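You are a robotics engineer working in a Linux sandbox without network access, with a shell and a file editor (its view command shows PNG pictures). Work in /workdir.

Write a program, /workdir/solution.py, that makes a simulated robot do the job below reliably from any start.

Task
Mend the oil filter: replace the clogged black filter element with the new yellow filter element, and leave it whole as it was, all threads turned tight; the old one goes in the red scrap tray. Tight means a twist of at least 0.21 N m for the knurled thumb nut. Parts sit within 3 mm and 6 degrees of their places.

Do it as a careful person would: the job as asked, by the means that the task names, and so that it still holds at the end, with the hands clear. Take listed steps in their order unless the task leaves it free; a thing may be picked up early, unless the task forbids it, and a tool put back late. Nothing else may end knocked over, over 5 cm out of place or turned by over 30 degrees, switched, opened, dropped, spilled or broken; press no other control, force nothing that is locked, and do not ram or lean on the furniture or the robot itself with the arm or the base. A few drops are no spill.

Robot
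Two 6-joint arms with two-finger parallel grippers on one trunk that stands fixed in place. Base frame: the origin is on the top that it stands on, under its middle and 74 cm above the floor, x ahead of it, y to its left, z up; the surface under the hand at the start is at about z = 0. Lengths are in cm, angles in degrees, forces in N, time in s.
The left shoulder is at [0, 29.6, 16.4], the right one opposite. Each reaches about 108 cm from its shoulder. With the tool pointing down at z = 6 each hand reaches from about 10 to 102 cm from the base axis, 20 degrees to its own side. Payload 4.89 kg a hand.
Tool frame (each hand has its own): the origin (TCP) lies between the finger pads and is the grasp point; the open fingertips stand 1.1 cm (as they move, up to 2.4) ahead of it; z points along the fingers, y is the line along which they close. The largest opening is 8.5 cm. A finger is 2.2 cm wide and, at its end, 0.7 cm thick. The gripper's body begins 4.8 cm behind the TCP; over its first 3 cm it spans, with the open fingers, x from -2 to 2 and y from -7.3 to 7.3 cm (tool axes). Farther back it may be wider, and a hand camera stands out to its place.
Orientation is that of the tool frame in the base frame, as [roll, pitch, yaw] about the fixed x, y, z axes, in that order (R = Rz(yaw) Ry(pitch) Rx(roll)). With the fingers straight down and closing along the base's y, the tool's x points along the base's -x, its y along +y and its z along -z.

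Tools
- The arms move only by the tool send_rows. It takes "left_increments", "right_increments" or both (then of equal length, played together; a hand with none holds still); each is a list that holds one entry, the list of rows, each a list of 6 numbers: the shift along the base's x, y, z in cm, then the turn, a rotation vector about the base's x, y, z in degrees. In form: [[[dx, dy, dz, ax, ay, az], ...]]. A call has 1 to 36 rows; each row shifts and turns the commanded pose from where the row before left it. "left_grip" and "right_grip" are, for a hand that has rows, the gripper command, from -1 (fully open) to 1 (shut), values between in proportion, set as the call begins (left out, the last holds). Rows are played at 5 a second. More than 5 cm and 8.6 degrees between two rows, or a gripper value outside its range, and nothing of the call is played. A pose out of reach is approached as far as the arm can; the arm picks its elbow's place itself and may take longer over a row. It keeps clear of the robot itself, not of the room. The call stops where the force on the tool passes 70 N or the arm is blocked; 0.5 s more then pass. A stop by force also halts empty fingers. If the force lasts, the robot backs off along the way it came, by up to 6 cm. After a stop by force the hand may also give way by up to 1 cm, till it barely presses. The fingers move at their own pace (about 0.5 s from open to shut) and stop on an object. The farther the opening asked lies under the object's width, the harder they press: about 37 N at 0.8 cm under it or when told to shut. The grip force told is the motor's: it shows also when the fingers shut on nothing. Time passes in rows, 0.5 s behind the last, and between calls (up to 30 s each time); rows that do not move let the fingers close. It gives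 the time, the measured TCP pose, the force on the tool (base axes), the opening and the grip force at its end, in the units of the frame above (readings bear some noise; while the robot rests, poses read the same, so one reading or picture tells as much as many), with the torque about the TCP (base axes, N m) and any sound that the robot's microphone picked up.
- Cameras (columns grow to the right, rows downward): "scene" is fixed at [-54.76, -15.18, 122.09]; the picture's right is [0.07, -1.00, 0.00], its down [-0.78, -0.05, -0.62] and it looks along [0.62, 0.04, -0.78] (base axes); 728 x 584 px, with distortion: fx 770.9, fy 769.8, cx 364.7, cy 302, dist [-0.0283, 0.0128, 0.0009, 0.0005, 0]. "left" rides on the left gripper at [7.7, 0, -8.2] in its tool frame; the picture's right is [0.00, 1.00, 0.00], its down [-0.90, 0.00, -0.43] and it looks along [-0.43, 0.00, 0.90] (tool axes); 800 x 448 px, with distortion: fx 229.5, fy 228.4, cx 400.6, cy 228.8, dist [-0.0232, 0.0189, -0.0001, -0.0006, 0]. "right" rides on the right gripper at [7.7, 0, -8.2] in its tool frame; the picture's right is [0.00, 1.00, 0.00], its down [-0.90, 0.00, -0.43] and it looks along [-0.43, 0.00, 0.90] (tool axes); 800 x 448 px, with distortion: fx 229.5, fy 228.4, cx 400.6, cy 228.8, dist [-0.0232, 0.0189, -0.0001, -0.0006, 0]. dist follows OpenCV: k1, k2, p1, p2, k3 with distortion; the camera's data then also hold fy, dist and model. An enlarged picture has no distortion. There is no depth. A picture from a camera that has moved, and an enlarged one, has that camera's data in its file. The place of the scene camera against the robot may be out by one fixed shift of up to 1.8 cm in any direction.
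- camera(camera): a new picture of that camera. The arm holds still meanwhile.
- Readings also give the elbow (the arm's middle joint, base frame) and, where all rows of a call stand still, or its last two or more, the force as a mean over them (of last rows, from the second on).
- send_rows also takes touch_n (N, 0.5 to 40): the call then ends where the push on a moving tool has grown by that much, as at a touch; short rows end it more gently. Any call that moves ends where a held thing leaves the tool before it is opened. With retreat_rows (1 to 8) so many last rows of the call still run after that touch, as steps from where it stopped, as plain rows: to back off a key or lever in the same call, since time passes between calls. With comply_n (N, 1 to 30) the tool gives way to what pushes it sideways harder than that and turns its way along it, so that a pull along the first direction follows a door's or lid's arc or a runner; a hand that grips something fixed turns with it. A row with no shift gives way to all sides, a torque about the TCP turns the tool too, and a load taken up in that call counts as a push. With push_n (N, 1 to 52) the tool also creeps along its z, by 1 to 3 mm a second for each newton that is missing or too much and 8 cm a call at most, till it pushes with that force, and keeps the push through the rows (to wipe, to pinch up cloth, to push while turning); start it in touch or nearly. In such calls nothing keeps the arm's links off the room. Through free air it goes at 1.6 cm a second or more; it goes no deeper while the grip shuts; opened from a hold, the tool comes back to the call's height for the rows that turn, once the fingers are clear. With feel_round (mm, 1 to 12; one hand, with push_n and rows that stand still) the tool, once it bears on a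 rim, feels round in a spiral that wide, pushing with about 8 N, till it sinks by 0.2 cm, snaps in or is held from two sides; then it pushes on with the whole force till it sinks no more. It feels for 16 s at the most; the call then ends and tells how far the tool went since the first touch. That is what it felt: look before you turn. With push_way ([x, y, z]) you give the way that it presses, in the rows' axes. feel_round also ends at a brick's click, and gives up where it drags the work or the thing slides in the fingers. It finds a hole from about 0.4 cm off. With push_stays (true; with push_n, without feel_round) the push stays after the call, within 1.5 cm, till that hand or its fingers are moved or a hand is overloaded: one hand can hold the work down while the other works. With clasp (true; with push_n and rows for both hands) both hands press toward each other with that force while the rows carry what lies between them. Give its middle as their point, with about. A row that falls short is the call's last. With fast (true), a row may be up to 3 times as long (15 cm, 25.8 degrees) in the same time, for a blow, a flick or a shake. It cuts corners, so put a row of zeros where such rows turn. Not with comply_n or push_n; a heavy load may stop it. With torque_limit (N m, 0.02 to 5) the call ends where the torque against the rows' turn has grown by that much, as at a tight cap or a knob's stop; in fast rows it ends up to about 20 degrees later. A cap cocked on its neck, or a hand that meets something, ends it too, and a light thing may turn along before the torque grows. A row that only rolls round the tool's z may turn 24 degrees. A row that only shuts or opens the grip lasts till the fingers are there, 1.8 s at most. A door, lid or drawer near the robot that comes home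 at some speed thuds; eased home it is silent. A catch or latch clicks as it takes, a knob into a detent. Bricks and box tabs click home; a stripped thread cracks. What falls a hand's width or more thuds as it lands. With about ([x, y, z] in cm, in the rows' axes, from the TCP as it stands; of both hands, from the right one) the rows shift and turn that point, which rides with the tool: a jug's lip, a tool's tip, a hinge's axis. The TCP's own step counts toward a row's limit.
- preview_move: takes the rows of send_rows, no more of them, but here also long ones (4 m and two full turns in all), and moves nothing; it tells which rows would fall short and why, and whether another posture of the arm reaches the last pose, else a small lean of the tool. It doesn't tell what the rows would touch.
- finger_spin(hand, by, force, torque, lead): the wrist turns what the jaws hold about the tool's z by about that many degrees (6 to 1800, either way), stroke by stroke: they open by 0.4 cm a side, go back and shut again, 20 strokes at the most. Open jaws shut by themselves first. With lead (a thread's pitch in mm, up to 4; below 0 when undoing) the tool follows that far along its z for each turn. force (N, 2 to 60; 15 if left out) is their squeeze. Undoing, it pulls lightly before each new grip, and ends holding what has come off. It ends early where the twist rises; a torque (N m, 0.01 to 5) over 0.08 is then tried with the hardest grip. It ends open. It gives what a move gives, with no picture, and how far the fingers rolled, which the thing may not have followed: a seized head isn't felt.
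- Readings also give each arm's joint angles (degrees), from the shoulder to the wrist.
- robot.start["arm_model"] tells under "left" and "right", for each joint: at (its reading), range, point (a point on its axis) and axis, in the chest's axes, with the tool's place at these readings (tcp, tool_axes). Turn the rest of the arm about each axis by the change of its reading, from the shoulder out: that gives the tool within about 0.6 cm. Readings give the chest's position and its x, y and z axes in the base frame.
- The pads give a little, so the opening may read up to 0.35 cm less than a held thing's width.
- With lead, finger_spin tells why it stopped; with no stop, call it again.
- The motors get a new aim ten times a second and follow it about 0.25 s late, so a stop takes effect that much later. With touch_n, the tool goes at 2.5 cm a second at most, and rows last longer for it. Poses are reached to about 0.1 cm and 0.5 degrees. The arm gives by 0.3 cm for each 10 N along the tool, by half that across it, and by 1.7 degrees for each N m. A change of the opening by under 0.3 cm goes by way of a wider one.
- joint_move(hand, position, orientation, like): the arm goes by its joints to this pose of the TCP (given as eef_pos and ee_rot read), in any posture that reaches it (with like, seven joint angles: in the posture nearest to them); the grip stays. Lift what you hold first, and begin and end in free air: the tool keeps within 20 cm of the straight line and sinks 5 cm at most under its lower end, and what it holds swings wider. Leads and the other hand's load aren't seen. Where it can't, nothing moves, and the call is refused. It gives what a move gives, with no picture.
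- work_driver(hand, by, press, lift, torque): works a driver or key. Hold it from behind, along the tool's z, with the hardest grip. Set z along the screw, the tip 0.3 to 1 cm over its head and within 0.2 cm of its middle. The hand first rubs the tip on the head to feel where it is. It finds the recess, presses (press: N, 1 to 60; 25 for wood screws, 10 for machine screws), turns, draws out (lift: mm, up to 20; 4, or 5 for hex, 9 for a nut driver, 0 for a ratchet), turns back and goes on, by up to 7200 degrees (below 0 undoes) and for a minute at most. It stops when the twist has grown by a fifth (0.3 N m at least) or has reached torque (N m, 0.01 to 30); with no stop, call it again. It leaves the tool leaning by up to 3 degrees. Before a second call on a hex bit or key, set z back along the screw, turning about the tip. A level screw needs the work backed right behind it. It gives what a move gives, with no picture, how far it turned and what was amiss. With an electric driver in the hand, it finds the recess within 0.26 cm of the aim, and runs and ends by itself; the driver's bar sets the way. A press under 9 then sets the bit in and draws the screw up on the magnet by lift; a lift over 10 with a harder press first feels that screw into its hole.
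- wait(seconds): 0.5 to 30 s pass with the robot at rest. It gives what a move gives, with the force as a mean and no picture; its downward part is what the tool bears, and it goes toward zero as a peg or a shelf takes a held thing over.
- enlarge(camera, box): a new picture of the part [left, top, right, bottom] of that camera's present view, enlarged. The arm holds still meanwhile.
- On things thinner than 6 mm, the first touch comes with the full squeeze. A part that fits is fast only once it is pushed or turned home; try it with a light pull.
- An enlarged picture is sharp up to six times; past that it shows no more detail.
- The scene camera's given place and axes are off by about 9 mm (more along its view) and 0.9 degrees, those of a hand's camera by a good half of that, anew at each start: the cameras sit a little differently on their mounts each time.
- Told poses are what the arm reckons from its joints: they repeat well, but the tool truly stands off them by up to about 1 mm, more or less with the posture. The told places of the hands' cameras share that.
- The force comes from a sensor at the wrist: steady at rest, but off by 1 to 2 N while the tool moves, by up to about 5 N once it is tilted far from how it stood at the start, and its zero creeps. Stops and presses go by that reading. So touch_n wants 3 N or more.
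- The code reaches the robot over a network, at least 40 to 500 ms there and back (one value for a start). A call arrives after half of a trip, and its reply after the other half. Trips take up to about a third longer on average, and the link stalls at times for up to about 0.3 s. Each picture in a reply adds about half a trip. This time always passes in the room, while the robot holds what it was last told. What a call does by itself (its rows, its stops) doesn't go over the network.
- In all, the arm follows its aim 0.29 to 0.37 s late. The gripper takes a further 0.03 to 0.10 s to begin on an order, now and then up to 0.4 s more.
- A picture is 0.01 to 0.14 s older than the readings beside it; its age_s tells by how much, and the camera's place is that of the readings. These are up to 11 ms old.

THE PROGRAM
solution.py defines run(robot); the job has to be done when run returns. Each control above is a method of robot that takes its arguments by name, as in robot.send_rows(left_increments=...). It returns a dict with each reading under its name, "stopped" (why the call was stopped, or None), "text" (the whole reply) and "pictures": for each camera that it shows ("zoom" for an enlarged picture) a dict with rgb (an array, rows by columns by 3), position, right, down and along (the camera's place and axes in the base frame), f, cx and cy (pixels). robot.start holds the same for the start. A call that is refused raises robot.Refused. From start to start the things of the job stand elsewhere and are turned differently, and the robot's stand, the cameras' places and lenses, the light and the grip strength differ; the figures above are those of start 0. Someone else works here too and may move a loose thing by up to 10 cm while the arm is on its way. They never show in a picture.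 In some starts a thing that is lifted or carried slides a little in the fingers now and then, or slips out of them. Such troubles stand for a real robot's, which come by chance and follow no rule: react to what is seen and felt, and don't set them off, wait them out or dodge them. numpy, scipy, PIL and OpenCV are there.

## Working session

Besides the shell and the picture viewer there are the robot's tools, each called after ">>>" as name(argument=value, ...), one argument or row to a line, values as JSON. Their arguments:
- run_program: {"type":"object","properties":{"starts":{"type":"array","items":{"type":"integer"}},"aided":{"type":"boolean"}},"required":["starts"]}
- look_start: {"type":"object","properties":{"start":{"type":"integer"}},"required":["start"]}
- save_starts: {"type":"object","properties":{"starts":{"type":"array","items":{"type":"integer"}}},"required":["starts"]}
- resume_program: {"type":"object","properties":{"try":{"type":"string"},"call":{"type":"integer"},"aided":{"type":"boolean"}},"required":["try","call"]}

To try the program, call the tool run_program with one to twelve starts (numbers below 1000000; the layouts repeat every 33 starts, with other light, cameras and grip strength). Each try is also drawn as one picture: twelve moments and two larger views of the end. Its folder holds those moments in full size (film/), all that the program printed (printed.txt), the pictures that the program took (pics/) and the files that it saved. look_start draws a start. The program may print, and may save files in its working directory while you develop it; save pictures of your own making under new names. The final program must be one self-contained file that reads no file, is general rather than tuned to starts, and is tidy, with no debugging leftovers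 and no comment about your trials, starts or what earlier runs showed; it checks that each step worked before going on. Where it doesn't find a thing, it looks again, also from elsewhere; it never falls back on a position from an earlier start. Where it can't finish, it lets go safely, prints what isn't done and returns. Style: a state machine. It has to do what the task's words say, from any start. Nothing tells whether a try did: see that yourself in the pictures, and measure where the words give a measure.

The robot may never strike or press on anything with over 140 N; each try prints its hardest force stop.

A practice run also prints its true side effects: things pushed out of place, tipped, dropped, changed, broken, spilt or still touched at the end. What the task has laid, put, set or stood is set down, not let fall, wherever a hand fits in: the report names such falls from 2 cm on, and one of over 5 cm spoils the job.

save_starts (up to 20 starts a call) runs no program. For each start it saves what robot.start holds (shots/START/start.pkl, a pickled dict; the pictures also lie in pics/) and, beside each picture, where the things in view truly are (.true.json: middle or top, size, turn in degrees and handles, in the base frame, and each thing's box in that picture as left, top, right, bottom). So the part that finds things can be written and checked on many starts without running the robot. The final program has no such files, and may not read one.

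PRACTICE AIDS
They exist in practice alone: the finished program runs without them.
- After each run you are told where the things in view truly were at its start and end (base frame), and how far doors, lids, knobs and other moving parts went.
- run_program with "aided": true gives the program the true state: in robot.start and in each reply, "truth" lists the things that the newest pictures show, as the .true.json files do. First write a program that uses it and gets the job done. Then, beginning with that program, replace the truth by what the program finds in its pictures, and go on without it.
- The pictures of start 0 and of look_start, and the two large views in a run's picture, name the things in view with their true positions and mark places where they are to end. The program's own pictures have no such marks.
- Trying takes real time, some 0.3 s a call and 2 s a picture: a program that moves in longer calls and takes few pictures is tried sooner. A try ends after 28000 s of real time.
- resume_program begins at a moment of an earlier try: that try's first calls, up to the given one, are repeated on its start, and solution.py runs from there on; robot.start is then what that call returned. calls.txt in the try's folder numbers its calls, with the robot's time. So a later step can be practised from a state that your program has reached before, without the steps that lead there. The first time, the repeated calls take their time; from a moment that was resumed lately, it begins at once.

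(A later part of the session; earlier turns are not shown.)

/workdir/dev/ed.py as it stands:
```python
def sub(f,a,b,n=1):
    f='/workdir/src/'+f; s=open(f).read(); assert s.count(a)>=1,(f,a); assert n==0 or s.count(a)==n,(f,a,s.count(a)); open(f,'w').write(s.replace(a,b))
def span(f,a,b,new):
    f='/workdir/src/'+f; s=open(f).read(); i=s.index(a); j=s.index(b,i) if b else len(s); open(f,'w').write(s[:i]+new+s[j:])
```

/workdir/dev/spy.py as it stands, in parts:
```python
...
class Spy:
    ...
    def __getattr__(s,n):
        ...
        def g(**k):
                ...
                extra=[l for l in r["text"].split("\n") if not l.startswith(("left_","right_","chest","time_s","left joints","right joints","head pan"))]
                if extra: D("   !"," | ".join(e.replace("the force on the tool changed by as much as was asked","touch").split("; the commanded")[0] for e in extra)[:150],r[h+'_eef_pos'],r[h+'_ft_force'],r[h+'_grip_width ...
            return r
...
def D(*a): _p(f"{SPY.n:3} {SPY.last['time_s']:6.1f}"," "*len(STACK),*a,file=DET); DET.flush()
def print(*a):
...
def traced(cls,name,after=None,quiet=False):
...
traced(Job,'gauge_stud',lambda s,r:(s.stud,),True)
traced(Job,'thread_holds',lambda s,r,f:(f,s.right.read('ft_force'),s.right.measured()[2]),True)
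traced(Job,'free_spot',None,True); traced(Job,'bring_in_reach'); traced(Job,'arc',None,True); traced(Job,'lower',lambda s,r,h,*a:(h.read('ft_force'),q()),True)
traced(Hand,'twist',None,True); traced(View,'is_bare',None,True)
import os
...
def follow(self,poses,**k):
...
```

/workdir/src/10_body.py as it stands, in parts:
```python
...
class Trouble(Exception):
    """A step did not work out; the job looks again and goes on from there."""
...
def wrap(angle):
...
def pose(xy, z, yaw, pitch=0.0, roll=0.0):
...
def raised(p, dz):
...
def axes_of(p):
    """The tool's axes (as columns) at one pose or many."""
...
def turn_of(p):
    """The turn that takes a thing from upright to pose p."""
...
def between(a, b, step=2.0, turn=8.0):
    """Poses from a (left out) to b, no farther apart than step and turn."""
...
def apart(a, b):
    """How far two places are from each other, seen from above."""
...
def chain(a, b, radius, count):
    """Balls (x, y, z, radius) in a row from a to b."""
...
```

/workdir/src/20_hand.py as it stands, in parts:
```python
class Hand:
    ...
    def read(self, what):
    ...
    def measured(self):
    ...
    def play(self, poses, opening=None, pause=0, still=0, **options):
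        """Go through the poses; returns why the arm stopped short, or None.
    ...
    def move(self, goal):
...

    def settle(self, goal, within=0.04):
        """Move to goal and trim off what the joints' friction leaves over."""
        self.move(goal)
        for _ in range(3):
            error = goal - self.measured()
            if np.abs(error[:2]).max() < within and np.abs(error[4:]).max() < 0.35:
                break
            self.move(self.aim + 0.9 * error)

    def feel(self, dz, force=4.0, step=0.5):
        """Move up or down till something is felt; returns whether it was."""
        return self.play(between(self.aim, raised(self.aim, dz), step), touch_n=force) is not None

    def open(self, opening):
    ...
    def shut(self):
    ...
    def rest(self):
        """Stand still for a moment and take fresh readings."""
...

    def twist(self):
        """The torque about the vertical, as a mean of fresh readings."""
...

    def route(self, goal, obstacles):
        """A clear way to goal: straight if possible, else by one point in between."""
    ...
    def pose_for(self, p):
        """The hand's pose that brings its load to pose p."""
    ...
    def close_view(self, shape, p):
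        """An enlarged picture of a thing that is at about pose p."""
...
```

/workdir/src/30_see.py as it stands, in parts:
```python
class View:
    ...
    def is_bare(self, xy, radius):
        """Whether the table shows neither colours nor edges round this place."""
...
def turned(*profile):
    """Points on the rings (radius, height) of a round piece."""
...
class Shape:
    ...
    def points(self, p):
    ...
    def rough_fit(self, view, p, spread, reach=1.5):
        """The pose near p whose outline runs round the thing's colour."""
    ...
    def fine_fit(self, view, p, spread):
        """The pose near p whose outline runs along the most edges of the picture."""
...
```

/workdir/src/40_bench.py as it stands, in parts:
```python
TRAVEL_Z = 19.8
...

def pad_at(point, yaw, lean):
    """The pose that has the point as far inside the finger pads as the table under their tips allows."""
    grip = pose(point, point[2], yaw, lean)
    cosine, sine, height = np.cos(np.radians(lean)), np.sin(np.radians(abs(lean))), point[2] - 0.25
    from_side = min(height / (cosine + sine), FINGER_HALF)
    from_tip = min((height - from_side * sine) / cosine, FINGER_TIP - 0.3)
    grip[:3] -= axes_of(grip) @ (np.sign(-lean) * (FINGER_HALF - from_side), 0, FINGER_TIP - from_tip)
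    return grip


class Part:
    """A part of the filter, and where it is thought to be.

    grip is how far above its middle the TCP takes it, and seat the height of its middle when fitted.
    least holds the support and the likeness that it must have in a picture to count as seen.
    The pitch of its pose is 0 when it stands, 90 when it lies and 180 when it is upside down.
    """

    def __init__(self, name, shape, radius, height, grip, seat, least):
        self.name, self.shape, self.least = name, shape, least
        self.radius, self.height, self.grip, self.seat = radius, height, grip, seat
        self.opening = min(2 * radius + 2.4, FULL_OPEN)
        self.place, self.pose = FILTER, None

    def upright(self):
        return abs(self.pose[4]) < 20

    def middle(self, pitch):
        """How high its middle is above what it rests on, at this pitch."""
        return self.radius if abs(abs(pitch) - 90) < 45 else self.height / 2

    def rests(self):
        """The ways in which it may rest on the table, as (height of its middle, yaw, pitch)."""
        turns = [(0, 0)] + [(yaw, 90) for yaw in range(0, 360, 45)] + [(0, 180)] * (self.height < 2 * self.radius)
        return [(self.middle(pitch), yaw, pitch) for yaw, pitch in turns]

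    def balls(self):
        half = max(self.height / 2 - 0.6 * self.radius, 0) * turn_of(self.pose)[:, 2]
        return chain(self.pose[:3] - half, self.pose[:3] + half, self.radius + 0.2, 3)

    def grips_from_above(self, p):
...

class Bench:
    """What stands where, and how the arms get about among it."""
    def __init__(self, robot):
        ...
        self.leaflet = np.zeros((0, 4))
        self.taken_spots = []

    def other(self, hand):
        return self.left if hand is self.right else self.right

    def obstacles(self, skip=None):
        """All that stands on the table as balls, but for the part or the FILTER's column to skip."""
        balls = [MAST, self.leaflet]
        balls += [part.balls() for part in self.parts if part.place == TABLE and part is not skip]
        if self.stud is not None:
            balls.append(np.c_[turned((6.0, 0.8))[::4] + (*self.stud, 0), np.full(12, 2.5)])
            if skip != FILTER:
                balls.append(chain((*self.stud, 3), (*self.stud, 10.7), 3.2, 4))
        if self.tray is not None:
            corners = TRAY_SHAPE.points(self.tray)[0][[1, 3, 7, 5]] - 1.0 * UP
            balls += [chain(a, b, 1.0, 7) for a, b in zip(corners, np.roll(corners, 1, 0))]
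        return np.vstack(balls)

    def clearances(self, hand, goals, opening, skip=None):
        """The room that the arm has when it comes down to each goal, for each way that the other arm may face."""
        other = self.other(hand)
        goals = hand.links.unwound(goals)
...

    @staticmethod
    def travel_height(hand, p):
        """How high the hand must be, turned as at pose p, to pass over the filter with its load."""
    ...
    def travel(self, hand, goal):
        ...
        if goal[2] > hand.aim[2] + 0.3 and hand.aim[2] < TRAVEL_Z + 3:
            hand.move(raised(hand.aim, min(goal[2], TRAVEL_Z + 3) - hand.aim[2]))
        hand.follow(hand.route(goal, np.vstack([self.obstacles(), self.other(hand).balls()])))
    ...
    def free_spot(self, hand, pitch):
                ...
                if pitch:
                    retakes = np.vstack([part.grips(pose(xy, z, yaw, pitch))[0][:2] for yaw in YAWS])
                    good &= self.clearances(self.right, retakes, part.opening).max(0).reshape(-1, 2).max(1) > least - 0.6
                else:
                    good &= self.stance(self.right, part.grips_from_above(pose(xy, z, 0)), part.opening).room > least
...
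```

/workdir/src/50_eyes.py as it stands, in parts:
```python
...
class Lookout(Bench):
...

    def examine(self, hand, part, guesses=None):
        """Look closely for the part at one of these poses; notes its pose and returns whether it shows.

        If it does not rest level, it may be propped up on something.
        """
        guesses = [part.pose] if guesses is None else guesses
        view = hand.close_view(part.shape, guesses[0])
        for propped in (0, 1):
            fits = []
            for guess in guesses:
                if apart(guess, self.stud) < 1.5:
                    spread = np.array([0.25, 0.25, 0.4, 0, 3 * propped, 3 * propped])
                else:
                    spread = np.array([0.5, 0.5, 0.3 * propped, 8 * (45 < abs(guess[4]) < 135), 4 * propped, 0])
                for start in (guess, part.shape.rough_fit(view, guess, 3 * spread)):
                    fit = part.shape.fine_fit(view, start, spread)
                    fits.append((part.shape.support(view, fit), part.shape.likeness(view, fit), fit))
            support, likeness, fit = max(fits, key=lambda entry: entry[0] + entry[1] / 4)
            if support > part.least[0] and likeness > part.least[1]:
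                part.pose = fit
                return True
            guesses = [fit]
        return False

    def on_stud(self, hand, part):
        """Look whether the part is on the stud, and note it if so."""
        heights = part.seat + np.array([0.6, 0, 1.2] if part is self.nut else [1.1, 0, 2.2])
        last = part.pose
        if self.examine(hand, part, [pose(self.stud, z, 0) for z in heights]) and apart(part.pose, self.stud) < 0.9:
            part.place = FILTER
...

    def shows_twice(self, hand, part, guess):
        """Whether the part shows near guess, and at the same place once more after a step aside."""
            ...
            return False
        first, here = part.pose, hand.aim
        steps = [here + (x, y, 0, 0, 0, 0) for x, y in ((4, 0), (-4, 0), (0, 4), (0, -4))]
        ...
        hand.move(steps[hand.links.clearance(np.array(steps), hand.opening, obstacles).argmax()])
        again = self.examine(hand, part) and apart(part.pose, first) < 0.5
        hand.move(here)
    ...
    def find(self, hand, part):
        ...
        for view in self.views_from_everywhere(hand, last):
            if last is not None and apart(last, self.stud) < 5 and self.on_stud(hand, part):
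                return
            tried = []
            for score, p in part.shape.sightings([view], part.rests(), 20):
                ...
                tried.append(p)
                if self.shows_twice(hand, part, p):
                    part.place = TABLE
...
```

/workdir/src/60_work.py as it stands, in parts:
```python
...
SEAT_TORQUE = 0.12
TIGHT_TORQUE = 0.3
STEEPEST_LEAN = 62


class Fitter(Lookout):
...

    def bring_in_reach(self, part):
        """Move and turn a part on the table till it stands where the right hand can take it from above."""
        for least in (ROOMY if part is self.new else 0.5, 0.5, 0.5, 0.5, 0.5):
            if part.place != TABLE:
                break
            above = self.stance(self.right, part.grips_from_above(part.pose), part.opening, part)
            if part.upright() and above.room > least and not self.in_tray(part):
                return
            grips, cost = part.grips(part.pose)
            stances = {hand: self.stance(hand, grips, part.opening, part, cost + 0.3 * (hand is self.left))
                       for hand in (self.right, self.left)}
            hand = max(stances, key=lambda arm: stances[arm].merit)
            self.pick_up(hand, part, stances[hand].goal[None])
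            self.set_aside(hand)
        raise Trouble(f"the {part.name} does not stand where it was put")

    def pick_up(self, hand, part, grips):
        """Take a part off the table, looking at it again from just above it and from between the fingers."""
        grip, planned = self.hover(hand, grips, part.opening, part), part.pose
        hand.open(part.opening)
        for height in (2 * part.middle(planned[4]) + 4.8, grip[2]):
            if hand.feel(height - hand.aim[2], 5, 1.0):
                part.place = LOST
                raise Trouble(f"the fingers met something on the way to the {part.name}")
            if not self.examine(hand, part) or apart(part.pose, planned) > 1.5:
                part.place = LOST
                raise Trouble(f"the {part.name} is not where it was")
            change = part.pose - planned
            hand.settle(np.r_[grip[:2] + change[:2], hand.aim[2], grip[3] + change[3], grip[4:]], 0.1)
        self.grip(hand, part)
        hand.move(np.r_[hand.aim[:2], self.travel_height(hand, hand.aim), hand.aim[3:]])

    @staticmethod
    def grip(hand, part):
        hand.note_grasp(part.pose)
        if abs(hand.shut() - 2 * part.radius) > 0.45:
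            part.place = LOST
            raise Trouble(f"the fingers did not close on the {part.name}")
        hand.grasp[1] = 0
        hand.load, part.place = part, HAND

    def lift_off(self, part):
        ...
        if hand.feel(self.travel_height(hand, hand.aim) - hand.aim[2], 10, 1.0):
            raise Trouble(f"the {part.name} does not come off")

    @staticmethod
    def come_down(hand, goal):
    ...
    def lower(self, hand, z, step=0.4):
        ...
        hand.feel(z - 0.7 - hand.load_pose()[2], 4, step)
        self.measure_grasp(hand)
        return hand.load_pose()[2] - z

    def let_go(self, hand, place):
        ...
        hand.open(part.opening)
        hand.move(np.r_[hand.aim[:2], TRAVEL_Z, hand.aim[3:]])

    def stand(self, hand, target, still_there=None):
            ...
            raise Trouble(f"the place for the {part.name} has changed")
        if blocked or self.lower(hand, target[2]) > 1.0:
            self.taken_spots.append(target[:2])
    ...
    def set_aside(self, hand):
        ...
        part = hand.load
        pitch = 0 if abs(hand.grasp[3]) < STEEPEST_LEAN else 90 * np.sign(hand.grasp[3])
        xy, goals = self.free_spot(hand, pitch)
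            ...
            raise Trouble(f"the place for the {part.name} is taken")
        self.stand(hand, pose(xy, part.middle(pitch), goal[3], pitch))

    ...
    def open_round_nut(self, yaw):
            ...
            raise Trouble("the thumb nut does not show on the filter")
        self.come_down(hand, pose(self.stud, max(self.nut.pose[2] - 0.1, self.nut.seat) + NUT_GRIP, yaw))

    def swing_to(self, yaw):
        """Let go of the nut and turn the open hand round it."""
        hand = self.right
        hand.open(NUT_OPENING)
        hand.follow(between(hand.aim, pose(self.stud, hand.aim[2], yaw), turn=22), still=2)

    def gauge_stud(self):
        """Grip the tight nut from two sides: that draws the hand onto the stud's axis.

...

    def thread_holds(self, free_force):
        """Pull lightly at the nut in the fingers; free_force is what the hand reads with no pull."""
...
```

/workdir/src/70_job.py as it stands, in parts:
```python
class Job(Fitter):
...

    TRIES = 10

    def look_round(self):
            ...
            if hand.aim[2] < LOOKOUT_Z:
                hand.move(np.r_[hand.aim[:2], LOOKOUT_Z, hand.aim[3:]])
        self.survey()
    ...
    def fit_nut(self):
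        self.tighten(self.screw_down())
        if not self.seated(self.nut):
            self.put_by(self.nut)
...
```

View /workdir/dev/a.png

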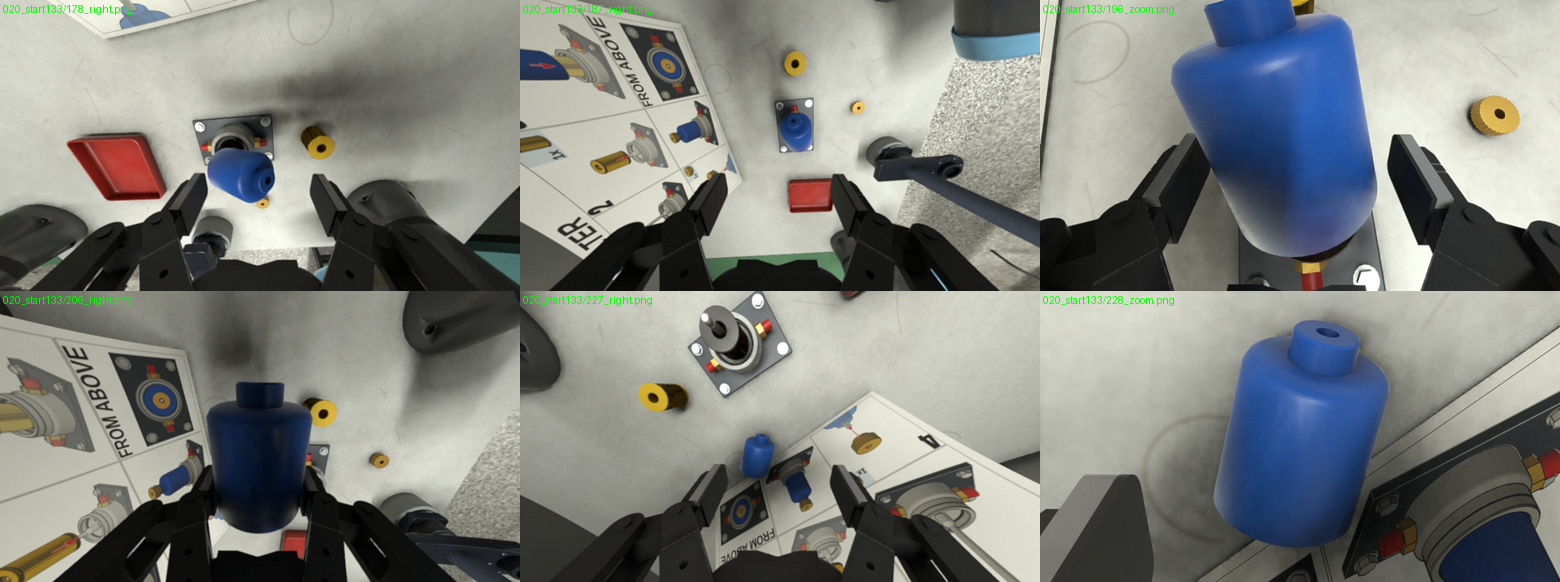

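```bash
cd /workdir && python3 - <<'E'
import sys; sys.path.insert(0,'/workdir/dev')
from ed import *
# ---- hand
span('20_hand.py','    def settle','    def feel','''    def settle(self, goal, within=0.04):
        """Move to goal and trim off what the joints' friction leaves over."""
        self.move(goal)
        for _ in range(3):
            error = goal - self.measured()
            if (np.abs(error) < (within, within, 0.15, 2.0, 0.35, 0.35)).all():
                break
            self.move(self.aim + 0.9 * error)
        self.aim = goal

''')
span('20_hand.py','    def twist','    def route','''    def rise_to(self, z):
        self.move(np.r_[self.aim[:2], z, self.aim[3:]])

''')
# ---- parts
span('40_bench.py','def pad_at','class Bench','''def pad_at(point, yaw, lean):
    """The pose that has the point as far inside the finger pads as the table under their tips allows."""
    grip = pose(point, point[2], yaw, lean)
    cosine, sine, height = np.cos(np.radians(lean)), np.sin(np.radians(abs(lean))), point[2] - 0.25
    from_side = min(height / (cosine + sine), FINGER_HALF)
    from_tip = min((height - from_side * sine) / cosine, FINGER_TIP - 0.3)
    grip[:3] -= axes_of(grip) @ (np.sign(-lean) * (FINGER_HALF - from_side), 0, FINGER_TIP - from_tip)
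    return grip


def set_down_pitch(held_at):
    """The pitch at which a part can be set down that has this pitch in the fingers: upright if the hand leans so far."""
    return next((pitch for pitch in (0, 90, -90) if -50 < wrap(pitch - held_at) < 62), 180)


class Part:
    """A part of the filter, and where it is thought to be.

    grip is how far above its middle the TCP takes it, and seat the height of its middle when fitted.
    least holds the support and the likeness that it must have in a picture to count as seen.
    The pitch of its pose is 0 when it stands, 90 when it lies and 180 when it is upside down.
    slack is how much of their safety margins the fingers give up to get at it in a corner.
    """

    def __init__(self, name, shape, radius, height, grip, seat, least):
        self.name, self.shape, self.least = name, shape, least
        self.radius, self.height, self.grip, self.seat = radius, height, grip, seat
        self.place, self.pose = FILTER, None
        self.slack, self.misses = 0.0, 0

    @property
    def opening(self):
        return min(2 * self.radius + 2.4 - self.slack, FULL_OPEN)

    def upright(self):
        return abs(self.pose[4]) < 20

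    def top(self):
        return np.vstack(self.shape.points(self.pose))[:, 2].max()

    def middle(self, pitch):
        """How high its middle is above what it rests on, at this pitch."""
        return self.radius if abs(abs(pitch) - 90) < 45 else self.height / 2

    def rests(self):
        """The ways in which it may rest on the table, as (height of its middle, yaw, pitch)."""
        turns = [(0, 0)] + [(yaw, 90) for yaw in range(0, 360, 45)] + [(0, 180)] * (self.height < 2 * self.radius)
        return [(self.middle(pitch), yaw, pitch) for yaw, pitch in turns]

    def balls(self):
        half = max(self.height / 2 - 0.6 * self.radius, 0) * turn_of(self.pose)[:, 2]
        return chain(self.pose[:3] - half, self.pose[:3] + half, self.radius + 0.2, 3)

    def grips_from_above(self, p):
        """Poses at which a hand that points straight down takes it, when it stands at pose p."""
        return np.array([pose(p, p[2] + self.grip, yaw) for yaw in YAWS])

    def grips(self, p):
        """All poses at which a hand may take it at pose p, and what each costs.

        A hand that leans toward a fallen part's top end can stand it up; any other only moves it.
        """
        if abs(p[4]) < 20:
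            grips = np.array([pose(p, p[2] + self.grip, yaw, lean) for lean in (0, -12, -22) for yaw in YAWS])
            return grips, 0.04 * np.abs(grips[:, 4])
        if abs(p[4]) > 160:
            grips = np.array([pad_at(p[:3], yaw, lean) for lean in (45, 55, -35) for yaw in YAWS])
            return grips, np.zeros(len(grips))
        point = p[:3] + self.height / 10 * turn_of(p)[:, 2]
        ways = [(p[3] + turn, lean, set_down_pitch(sign * p[4] - lean))
                for turn, sign in ((0, 1), (180, -1)) for lean in (-45, -32, -18, 0, 18, 32, 45, 58)]
        ways = [(yaw, lean, 1.4 * (pitch != 0) + 0.005 * abs(lean)) for yaw, lean, pitch in ways if pitch != 180]
        return np.array([pad_at(point, yaw, lean) for yaw, lean, _ in ways]), np.array(ways)[:, 2]


''')
span('40_bench.py','    def obstacles','    def clearances','''    def obstacles(self, skip=None):
        """All that stands on the table as balls, but for the part or the FILTER's column to skip."""
        balls = [self.leaflet] + [part.balls() for part in self.parts if part.place == TABLE and part is not skip]
        if self.stud is not None:
            balls.append(np.c_[turned((6.0, 0.8))[::4] + (*self.stud, 0), np.full(12, 2.5)])
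            if skip != FILTER:
                balls.append(chain((*self.stud, 3), (*self.stud, 10.7), 3.2, 4))
        if self.tray is not None:
            corners = TRAY_SHAPE.points(self.tray)[0][[1, 3, 7, 5]] - 1.0 * UP
            balls += [chain(a, b, 1.0, 7) for a, b in zip(corners, np.roll(corners, 1, 0))]
        balls = np.vstack(balls)
        if isinstance(skip, Part):
            balls[np.linalg.norm(balls[:, :3] - skip.pose[:3], axis=1) < 10, 3] -= skip.slack
        return np.vstack([MAST, balls])

''')
sub('40_bench.py','''                    retakes = np.vstack([part.grips(pose(xy, z, yaw, pitch))[0][:2] for yaw in YAWS])
                    good &= self.clearances(self.right, retakes, part.opening).max(0).reshape(-1, 2).max(1) > least - 0.6
''','''                    for index in np.flatnonzero(good):
                        retakes, cost = part.grips(pose(xy, z, YAWS[index], pitch))
                        good[index] = self.stance(self.right, retakes[cost < 1], part.opening).room > least - 0.6
''')
sub('40_bench.py','hand.move(raised(hand.aim, min(goal[2], TRAVEL_Z + 3) - hand.aim[2]))','hand.rise_to(min(goal[2], TRAVEL_Z + 3))')
# ---- eyes
span('50_eyes.py','    def examine','    def on_stud','''    def examine(self, hand, part, guesses=None):
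        """Look closely for the part at one of these poses; notes its pose and returns whether it shows.

        The part is taken to rest level, unless it fits the picture clearly better when propped up.
        """
        guesses = [part.pose] if guesses is None else guesses
        view = hand.close_view(part.shape, guesses[0])

        def fit_from(guess, propped):
            tilted = 20 < abs(guess[4]) < 160
            if apart(guess, self.stud) < 1.5 and not tilted:
                spread = np.array([0.25, 0.25, 0.4, 0, 3 * propped, 3 * propped])
            else:
                spread = np.array([0.5, 0.5, 0.3 * propped, 8 * tilted, 5 * propped, 0])
            for start in (guess, part.shape.rough_fit(view, guess, 3 * spread)):
                p = part.shape.fine_fit(view, start, spread)
                support, likeness = part.shape.support(view, p), part.shape.likeness(view, p)
                shows = support > part.least[0] and likeness > part.least[1]
                yield support + likeness / 2 + shows + 0.1 * (abs(p[4]) > 160) - 0.15 * propped, shows, p

        fits = [fit for guess in guesses for fit in fit_from(guess, part.propped(guess))]
        fits.sort(key=lambda fit: -fit[0])
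        fits += [fit for _, _, p in fits[:4:3] for fit in fit_from(p, True)]
        _, shows, p = max(fits, key=lambda fit: fit[0])
        if shows:
            part.pose = p
        return shows

''')
sub('40_bench.py','''    def rests(self):''','''    def propped(self, p):
        """Whether at pose p it does not rest level on the table."""
        return p[4] % 90 != 0 or 0 < abs(p[2] - self.middle(p[4])) < 3

    def rests(self):''')
span('50_eyes.py','    def shows_twice','        first, here','''    def shows_twice(self, hand, part, guesses):
        """Whether the part shows at one of these poses, and at the same place once more after a step aside."""
        if not self.examine(hand, part, guesses):
            return False
''')
sub('50_eyes.py','''apart(part.pose, first) < 0.5''','''apart(part.pose, first) < 0.6 and not self.behind_leaflet(here, part.pose)''')
sub('50_eyes.py','''            if last is not None and apart(last, self.stud) < 5 and self.on_stud(hand, part):
                return
''','''            if last is not None and apart(last, self.stud) < 12:
                if self.on_stud(hand, part):
                    return
                hooked = [pose(self.stud + 2.8 * np.array([np.cos(yaw), np.sin(yaw)]), 13, np.degrees(yaw), 42)
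                          for yaw in np.radians(YAWS[::3])]
                if part is self.housing and self.shows_twice(hand, part, [pose(self.stud, 13, 0)] + hooked):
                    part.place = TABLE
                    return
''')
sub('50_eyes.py','self.shows_twice(hand, part, p):','self.shows_twice(hand, part, [p] + [pose(p, *rest) for rest in part.rests()]):')
# ---- work
sub('60_work.py','STEEPEST_LEAN = 62\n','')
sub('60_work.py','TIGHT_TORQUE = 0.3\n','TIGHT_TORQUE = 0.33\nNUT_LOOSE = 13.65\n')
span('60_work.py','    def bring_in_reach','    @staticmethod\n    def grip','''    def bring_in_reach(self, part):
        """Move and turn a loose part till it stands where the right hand can take it from above."""
        for least in [ROOMY if part is self.new else 0.5] + [0.5] * 7:
            if part.place != TABLE:
                break
            part.slack = 0.0
            if (part.upright() and part.misses < 2 and not self.in_tray(part)
                    and self.stance(self.right, part.grips_from_above(part.pose), part.opening, part).room > least):
                return
            hand, stance = self.best_grip(part)
            if stance.room < -0.3 or part.misses > 2:
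                self.drag_clear(part)
            else:
                self.pick_up(hand, part, stance.goal[None])
                self.set_aside(hand)
        raise Trouble(f"the {part.name} does not stand where it was put")

    def best_hand(self, goals, opening, part, cost):
        stances = {hand: self.stance(hand, goals, opening, part, cost + 0.3 * (hand is self.left))
                   for hand in (self.right, self.left)}
        return max(stances.items(), key=lambda entry: entry[1].merit)

    def best_grip(self, part):
        """The hand and the stance that get at the part with the least slack; after a miss, others get a turn."""
        grips, cost = part.grips(part.pose)
        cost = cost + self.dice.random(len(cost)) * 2 * (part.misses > 0)
        for part.slack in (0.0, 0.8, 1.5):
            hand, stance = self.best_hand(grips, part.opening, part, cost)
            if stance.room > -0.3:
                break
        return hand, stance

    def drag_clear(self, part):
        """Roll or slide a cornered part out into the open, with the tips of the shut fingers on its top."""
        part.slack, part.misses = 1.0, 0
        ways = np.c_[np.cos(np.radians(YAWS)), np.sin(np.radians(YAWS)), np.zeros((len(YAWS), 2))]
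        things = np.vstack([self.obstacles(part)] + [[*arm.links.base[:2], 3, 9] for arm in (self.left, self.right)])
        way = (gap(part.balls() + 2 * ways[:, None], things) + gap(part.balls() + 5 * ways[:, None], things)).argmax()
        start = part.pose[:2] - 0.8 * ways[way, :2]
        goals = np.array([pose(start, part.top() + FINGER_TIP, yaw) for yaw in YAWS])
        hand, stance = self.best_hand(goals, 0.5, part, 0.5 * np.abs(np.sin(np.radians(YAWS - YAWS[way]))))
        goal = self.hover(hand, stance.goal[None], 0.5, part)
        hand.shut()
        if hand.feel(goal[2] + 1.5 - hand.aim[2], 4, 1.0) or hand.feel(-2.3, 4, 0.2):
            pressing = raised(hand.aim, -0.18)
            hand.play([pressing, *between(pressing, pressing + np.r_[4 * ways[way, :2], 0, 0, 0, 0], 0.4)])
        hand.rise_to(TRAVEL_Z)
        hand.open(FULL_OPEN)
        self.find(hand, part)

    def pick_up(self, hand, part, grips):
        """Take a loose part up, looking at it again from just above it and from between the fingers."""
        grip, planned = self.hover(hand, grips, part.opening, part), part.pose
        hand.open(part.opening)
        for height in (part.top() + 4.8, grip[2]):
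            height += part.pose[2] - planned[2]
            if hand.feel(height - hand.aim[2], 5, 1.0) and hand.aim[2] > height + 0.8:
                part.place, part.misses = LOST, part.misses + 1
                raise Trouble(f"the fingers met something on the way to the {part.name}")
            if not self.examine(hand, part) or apart(part.pose, planned) > 1.5:
                part.place, part.misses = LOST, part.misses + 1
                raise Trouble(f"the {part.name} is not where it was")
            change = part.pose - planned
            hand.settle(np.r_[grip[:2] + change[:2], hand.aim[2], grip[3] + change[3], grip[4:]], 0.1)
        self.grip(hand, part)
        hand.rise_to(max(self.travel_height(hand, hand.aim), hand.aim[2] + 6))
        part.slack, part.misses = 0.0, 0
        self.measure_grasp(hand)

''')
sub('60_work.py','''            part.place = LOST
            raise Trouble(f"the fingers did not close on''','''            part.place, part.misses = LOST, part.misses + 1
            raise Trouble(f"the fingers did not close on''')
sub('60_work.py','''            raise Trouble(f"the {part.name} does not come off")
''','''            raise Trouble(f"the {part.name} does not come off")
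        self.measure_grasp(hand)
''')
sub('60_work.py','''        hand.move(np.r_[hand.aim[:2], TRAVEL_Z, hand.aim[3:]])''','''        hand.rise_to(TRAVEL_Z)''',0)
sub('60_work.py','''        self.measure_grasp(hand)
        goal = hand.pose_for(target)
''','''        seen = self.measure_grasp(hand)
        if seen and still_there is None and not hand.view().is_bare(target, part.radius + 1.2):
            self.taken_spots.append(target[:2])
            raise Trouble(f"the place for the {part.name} is taken")
        goal = hand.pose_for(target)
''')
sub('60_work.py','''        if blocked or self.lower(hand, target[2]) > 1.0:''','''        if blocked or self.lower(hand, target[2]) > (1.1 if seen else 3.0):''')
span('60_work.py','''        pitch = 0 if abs(hand.grasp[3])''','''        self.stand(hand, pose(xy, part.middle''','''        pitch = set_down_pitch(hand.grasp[3])
        xy, goals = self.free_spot(hand, pitch)
        goal = self.hover(hand, goals, part.opening)
''')
span('60_work.py','    def swing_to','    def gauge_stud','''    def swing_to(self, yaw):
        """Let go of the nut and turn the open hand round it."""
        hand, goal = self.right, pose(self.stud, self.nut.pose[2] + NUT_GRIP, yaw)
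        hand.open(NUT_OPENING)
        hand.follow(between(hand.aim, goal, turn=22), still=2)
        hand.settle(goal, 0.06)

''')
sub('60_work.py','''        self.come_down(hand, pose(self.stud, max(self.nut.pose[2] - 0.1, self.nut.seat) + NUT_GRIP, yaw))
''','''        self.nut.pose = pose(self.stud, max(self.nut.pose[2] - 0.1, self.nut.seat), 0)
        self.come_down(hand, pose(self.stud, self.nut.pose[2] + NUT_GRIP, yaw))
''')
span('60_work.py','    def thread_holds',None,'''    def pull_at_nut(self):
        """Shut the fingers on the nut and lift them a little; returns how hard its thread holds them back."""
        hand = self.right
        hand.rest()
        level, free_force = hand.aim, hand.read("ft_force")[2]
        hand.follow([raised(level, 0.35)], opening=0, pause=5, still=3)
        pull = free_force - hand.read("ft_force")[2]
        if abs(hand.read("grip_width") - 2 * self.nut.radius) > 0.45:
            self.nut.place = LOST
            raise Trouble("the thumb nut has left the stud")
        hand.follow([level])
        return pull

    def turn_nut(self, by, **options):
        """One stroke with the nut in the fingers, following its thread; returns whether the twist stopped it."""
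        hand = self.right
        rise = np.clip(self.nut.pose[2] + LEAD * by, self.nut.seat, NUT_LOOSE) - self.nut.pose[2]
        stopped = hand.play(between(hand.aim, hand.aim + (0, 0, rise, by, 0, 0), turn=20), still=2, **options)
        if stopped and "torque" not in stopped:
            raise Trouble(f"the right arm stopped: {stopped}")
        self.nut.pose[2] += rise
        self.nut.place, hand.load = FILTER, None
        return stopped is not None

    def unscrew(self):
        """Turn the nut off, stroke by stroke, and end holding it."""
        low, high = self.arc()
        self.open_round_nut(low)
        for _ in range(int(3300 / (high - low)) + 1):
            if self.pull_at_nut() < PULL_FORCE:
                self.grip(self.right, self.nut)
                return
            self.turn_nut(high - low)
            self.swing_to(low)
        raise Trouble("the thumb nut has not come off")

    def set_nut_on_stud(self, yaw):
        """Bring the nut down on the stud's tip and keep hold of it."""
        hand, nut = self.right, self.nut
        self.travel(hand, pose(self.stud, TRAVEL_Z, yaw))
        self.aim_at_stud(hand)
        if abs(hand.grasp[3]) > 3 or hand.grasp[2] < -nut.grip - 0.7:
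            self.set_aside(hand)
            raise Trouble("the thumb nut sat badly in the fingers")
        if abs(self.lower(hand, NUT_LOOSE + 0.1, step=0.2)) > 0.5:
            raise Trouble("the thumb nut has missed the stud")
        hand.move(raised(hand.aim, -0.1))
        nut.pose = pose(self.stud, NUT_LOOSE, 0)

    def screw_down(self):
        """Turn the nut on, stroke by stroke, till it meets the housing; returns the middle of the strokes."""
        hand, nut = self.right, self.nut
        if nut.place == LOST:
            self.find(hand, nut)
        if nut.place != FILTER:
            self.take(nut)
        low, high = self.arc()
        if hand.load:
            self.set_nut_on_stud(high)
        else:
            self.open_round_nut(high)
            hand.shut()
        for turned_by in np.arange(0, 3400, high - low):
            if self.turn_nut(low - high, torque_limit=SEAT_TORQUE):
                nut.pose[2] = nut.seat
                return (low + high) / 2
            self.swing_to(high)
            if self.pull_at_nut() < PULL_FORCE:
                nut.pose[2] = NUT_LOOSE
                if turned_by > 800:
                    self.grip(hand, nut)
                    raise Trouble("the thumb nut has not caught its thread")
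        raise Trouble("the thumb nut has not come to its seat")

    def tighten(self, yaw):
        """Turn the seated nut on in small steps till the wrist has twice read enough twist."""
        hand = self.right
        self.swing_to(yaw + 25)
        hand.rest()
        zero = hand.read("ft_torque")[2]
        hand.shut()
        twists = [0.0, 0.0]
        while sorted(twists)[-2] < TIGHT_TORQUE and len(twists) < 18:
            hand.follow([hand.aim - (0, 0, 0, 3, 0, 0)], still=1)
            twists.append(hand.read("ft_torque")[2] - zero)
        hand.open(NUT_OPENING)
        hand.rise_to(TRAVEL_Z)
        if sorted(twists)[-2] < TIGHT_TORQUE - 0.07:
            raise Trouble("the thumb nut has not come tight")
        return sorted(twists)[-2]
''')
sub('40_bench.py','        self.taken_spots = []\n','        self.taken_spots = []\n        self.dice = np.random.default_rng(0)\n')
sub('70_job.py','hand.move(np.r_[hand.aim[:2], LOOKOUT_Z, hand.aim[3:]])','hand.rise_to(LOOKOUT_Z)')
sub('70_job.py','TRIES = 10','TRIES = 14')
sub('70_job.py','        self.tighten(self.screw_down())\n','        twist = self.tighten(self.screw_down())\n        print(f"The thumb nut is tightened with {twist:.2f} N m.")\n')
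s=open('/workdir/dev/spy.py').read()
s=s.replace("traced(Job,'thread_holds',lambda s,r,f:(f,s.right.read('ft_force'),s.right.measured()[2]),True)","traced(Job,'pull_at_nut',lambda s,r:(s.right.read('ft_force'),s.right.measured()[:3],round(s.nut.pose[2],2)),True); traced(Job,'drag_clear'); traced(Job,'turn_nut',lambda s,r,b:(s.right.read('ft_force'),s.right.read('ft_torque')[2]),True)")
s=s.replace("traced(Hand,'twist',None,True); ","")
s=s.replace('''                if extra: D(''','''                if STACK and STACK[-1].startswith('tighten'): D('tw',r['right_ft_torque'][2],r['right_grip_width'])
                if extra: D(''')
open('/workdir/dev/spy.py','w').write(s)
E
dev/build.sh dev
```

```text
1690 solution.py
```

>>> run_program(
  starts=[134,133,17,23],
  aided=true,
)

```text
start 134: the program ran to its end; ended at 710 s after 379 calls; force stops 0; side effects: none; picture: runs/022_start134/film.png
truly, at the start (base frame, cm): yellow filter element middle [6.6, -21.1, 2.9], turned 73.0 degrees; blue filter housing middle [11.0, 0.0, 8.1], turned -90.0 degrees; knurled thumb nut middle [11.0, 0.0, 12.8], turned -90.0 degrees; leaflet middle [35.4, -13.0, 13.3], turned -87.0 degrees
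truly, at the end (base frame, cm): yellow filter element middle [11.0, 0.0, 7.1], turned 134.0 degrees; blue filter housing middle [11.0, 0.0, 8.1], turned -91.0 degrees; knurled thumb nut middle [11.0, 0.0, 12.8], turned 68.0 degrees; clogged black filter element middle [9.6, 17.5, 3.3], turned -120.0 degrees; red scrap tray top [9.1, 17.5, 0.4], turned -70.0 degrees
81 Trouble: the new element is not where it was.
372 The thumb nut is tightened with 0.36 N m.
379 Done: the new element is in, the nut is tight and the old element is in the tray.

start 133: the program ran to its end; ended at 867 s after 483 calls; force stops 0; side effects: none; picture: runs/022_start133/film.png
truly, at the start (base frame, cm): yellow filter element middle [25.8, -25.1, 2.9], turned -117.0 degrees; blue filter housing middle [26.0, -10.0, 8.1], turned -90.0 degrees; knurled thumb nut middle [26.0, -10.0, 12.8], turned -90.0 degrees; red scrap tray top [21.9, 14.4, 0.4], turned -92.0 degrees; leaflet middle [56.1, -12.8, 13.3], turned -84.0 degrees
truly, at the end (base frame, cm): yellow filter element middle [26.0, -10.1, 7.1], turned -156.0 degrees; blue filter housing middle [26.0, -9.9, 8.1], turned -88.0 degrees; knurled thumb nut middle [26.0, -10.0, 12.8], turned 79.0 degrees; clogged black filter element middle [21.8, 14.2, 3.3], turned -45.0 degrees; red scrap tray top [21.9, 14.4, 0.4], turned -92.0 degrees
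141 Trouble: the thumb nut does not come off.
177 Trouble: the fingers met something on the way to the thumb nut.
196 Trouble: the fingers met something on the way to the thumb nut.
216 Trouble: the fingers met something on the way to the thumb nut.
287 Trouble: the new element is not where it was.
476 The thumb nut is tightened with 0.35 N m.
483 Done: the new element is in, the nut is tight and the old element is in the tray.

start 17: the program crashed; ended at 22 s after 20 calls; force stops 0; side effects: none; picture: runs/022_start17/film.png
truly, at the start (base frame, cm): yellow filter element middle [-0.3, -30.4, 2.9], turned -120.0 degrees; blue filter housing middle [6.0, -10.0, 8.1], turned -90.0 degrees; knurled thumb nut middle [6.0, -10.0, 12.8], turned -90.0 degrees; red scrap tray top [12.9, 16.2, 0.4], turned -103.0 degrees; leaflet middle [37.1, -14.9, 13.3], turned -91.0 degrees
truly, at the end (base frame, cm): yellow filter element middle [-0.3, -30.4, 2.9], turned -120.0 degrees; blue filter housing middle [6.0, -10.0, 8.1], turned -90.0 degrees; knurled thumb nut middle [6.0, -10.0, 12.8], turned -90.0 degrees; red scrap tray top [12.9, 16.2, 0.4], turned -103.0 degrees; leaflet middle [37.1, -14.9, 13.3], turned -91.0 degrees
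Traceback (most recent call last):
  File "solution.py", line 1688, in run
    try: JOB.run()
         ~~~~~~~^^
  File "solution.py", line 1599, in run
    went_through, following = self.attempt(state)
                              ~~~~~~~~~~~~^^^^^^^
  File "solution.py", line 1583, in attempt
    return True, action()
                 ~~~~~~^^
  File "solution.py", line 1643, in g
    try: r=f(self,*a,**k)
           ~^^^^^^^^^^^^^
  File "solution.py", line 1472, in look_round
    self.survey()
    ~~~~~~~~~~~^^
  File "solution.py", line 1643, in g
    try: r=f(self,*a,**k)
           ~^^^^^^^^^^^^^
  File "solution.py", line 1036, in survey
    self.stud = self.find_filter(hand, views)
                ~~~~~~~~~~~~~~~~^^^^^^^^^^^^^
  File "solution.py", line 1058, in find_filter
    if score > 0.45 and self.examine(hand, self.nut, [pose(p, self.nut.seat, 0)]):
                        ~~~~~~~~~~~~^^^^^^^^^^^^^^^^^^^^^^^^^^^^^^^^^^^^^^^^^^^^^
  File "solution.py", line 1643, in g
    try: r=f(self,*a,**k)
           ~^^^^^^^^^^^^^
  File "solution.py", line 943, in examine
    fits = [fit for guess in guesses for fit in fit_from(guess, part.propped(guess))]
                                                ~~~~~~~~^^^^^^^^^^^^^^^^^^^^^^^^^^^^
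  File "solution.py", line 933, in fit_from
    if apart(guess, self.stud) < 1.5 and not tilted:
       ~~~~~^^^^^^^^^^^^^^^^^^
  File "solution.py", line 72, in apart
    return np.linalg.norm(np.asarray(a)[..., :2] - np.asarray(b)[..., :2], axis=-1)
                                                   ~~~~~~~~~~~~~^^^^^^^^^
IndexError: too many indices for array: array is 0-dimensional, but 1 were indexed

start 23: the program crashed; ended at 23 s after 18 calls; force stops 0; side effects: none; picture: runs/022_start23/film.png
truly, at the start (base frame, cm): yellow filter element middle [7.7, -20.5, 2.9], turned -140.0 degrees; blue filter housing middle [18.4, -9.9, 8.1], turned -45.0 degrees; knurled thumb nut middle [18.4, -9.9, 12.8], turned -45.0 degrees; red scrap tray top [5.4, 16.5, 0.4], turned -58.0 degrees; leaflet middle [47.4, 3.5, 13.3], turned -34.0 degrees
truly, at the end (base frame, cm): yellow filter element middle [7.7, -20.5, 2.9], turned -140.0 degrees; blue filter housing middle [18.4, -9.9, 8.1], turned -45.0 degrees; knurled thumb nut middle [18.4, -9.9, 12.8], turned -45.0 degrees; red scrap tray top [5.4, 16.5, 0.4], turned -58.0 degrees; leaflet middle [47.4, 3.5, 13.3], turned -34.0 degrees
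Traceback (most recent call last):
  File "solution.py", line 1688, in run
    try: JOB.run()
         ~~~~~~~^^
  File "solution.py", line 1599, in run
    went_through, following = self.attempt(state)
                              ~~~~~~~~~~~~^^^^^^^
  File "solution.py", line 1583, in attempt
    return True, action()
                 ~~~~~~^^
  File "solution.py", line 1643, in g
    try: r=f(self,*a,**k)
           ~^^^^^^^^^^^^^
  File "solution.py", line 1472, in look_round
    self.survey()
    ~~~~~~~~~~~^^
  File "solution.py", line 1643, in g
    try: r=f(self,*a,**k)
           ~^^^^^^^^^^^^^
  File "solution.py", line 1036, in survey
    self.stud = self.find_filter(hand, views)
                ~~~~~~~~~~~~~~~~^^^^^^^^^^^^^
  File "solution.py", line 1058, in find_filter
    if score > 0.45 and self.examine(hand, self.nut, [pose(p, self.nut.seat, 0)]):
                        ~~~~~~~~~~~~^^^^^^^^^^^^^^^^^^^^^^^^^^^^^^^^^^^^^^^^^^^^^
  File "solution.py", line 1643, in g
    try: r=f(self,*a,**k)
           ~^^^^^^^^^^^^^
  File "solution.py", line 943, in examine
    fits = [fit for guess in guesses for fit in fit_from(guess, part.propped(guess))]
                                                ~~~~~~~~^^^^^^^^^^^^^^^^^^^^^^^^^^^^
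  File "solution.py", line 933, in fit_from
    if apart(guess, self.stud) < 1.5 and not tilted:
       ~~~~~^^^^^^^^^^^^^^^^^^
  File "solution.py", line 72, in apart
    return np.linalg.norm(np.asarray(a)[..., :2] - np.asarray(b)[..., :2], axis=-1)
                                                   ~~~~~~~~~~~~~^^^^^^^^^
IndexError: too many indices for array: array is 0-dimensional, but 1 were indexed
```

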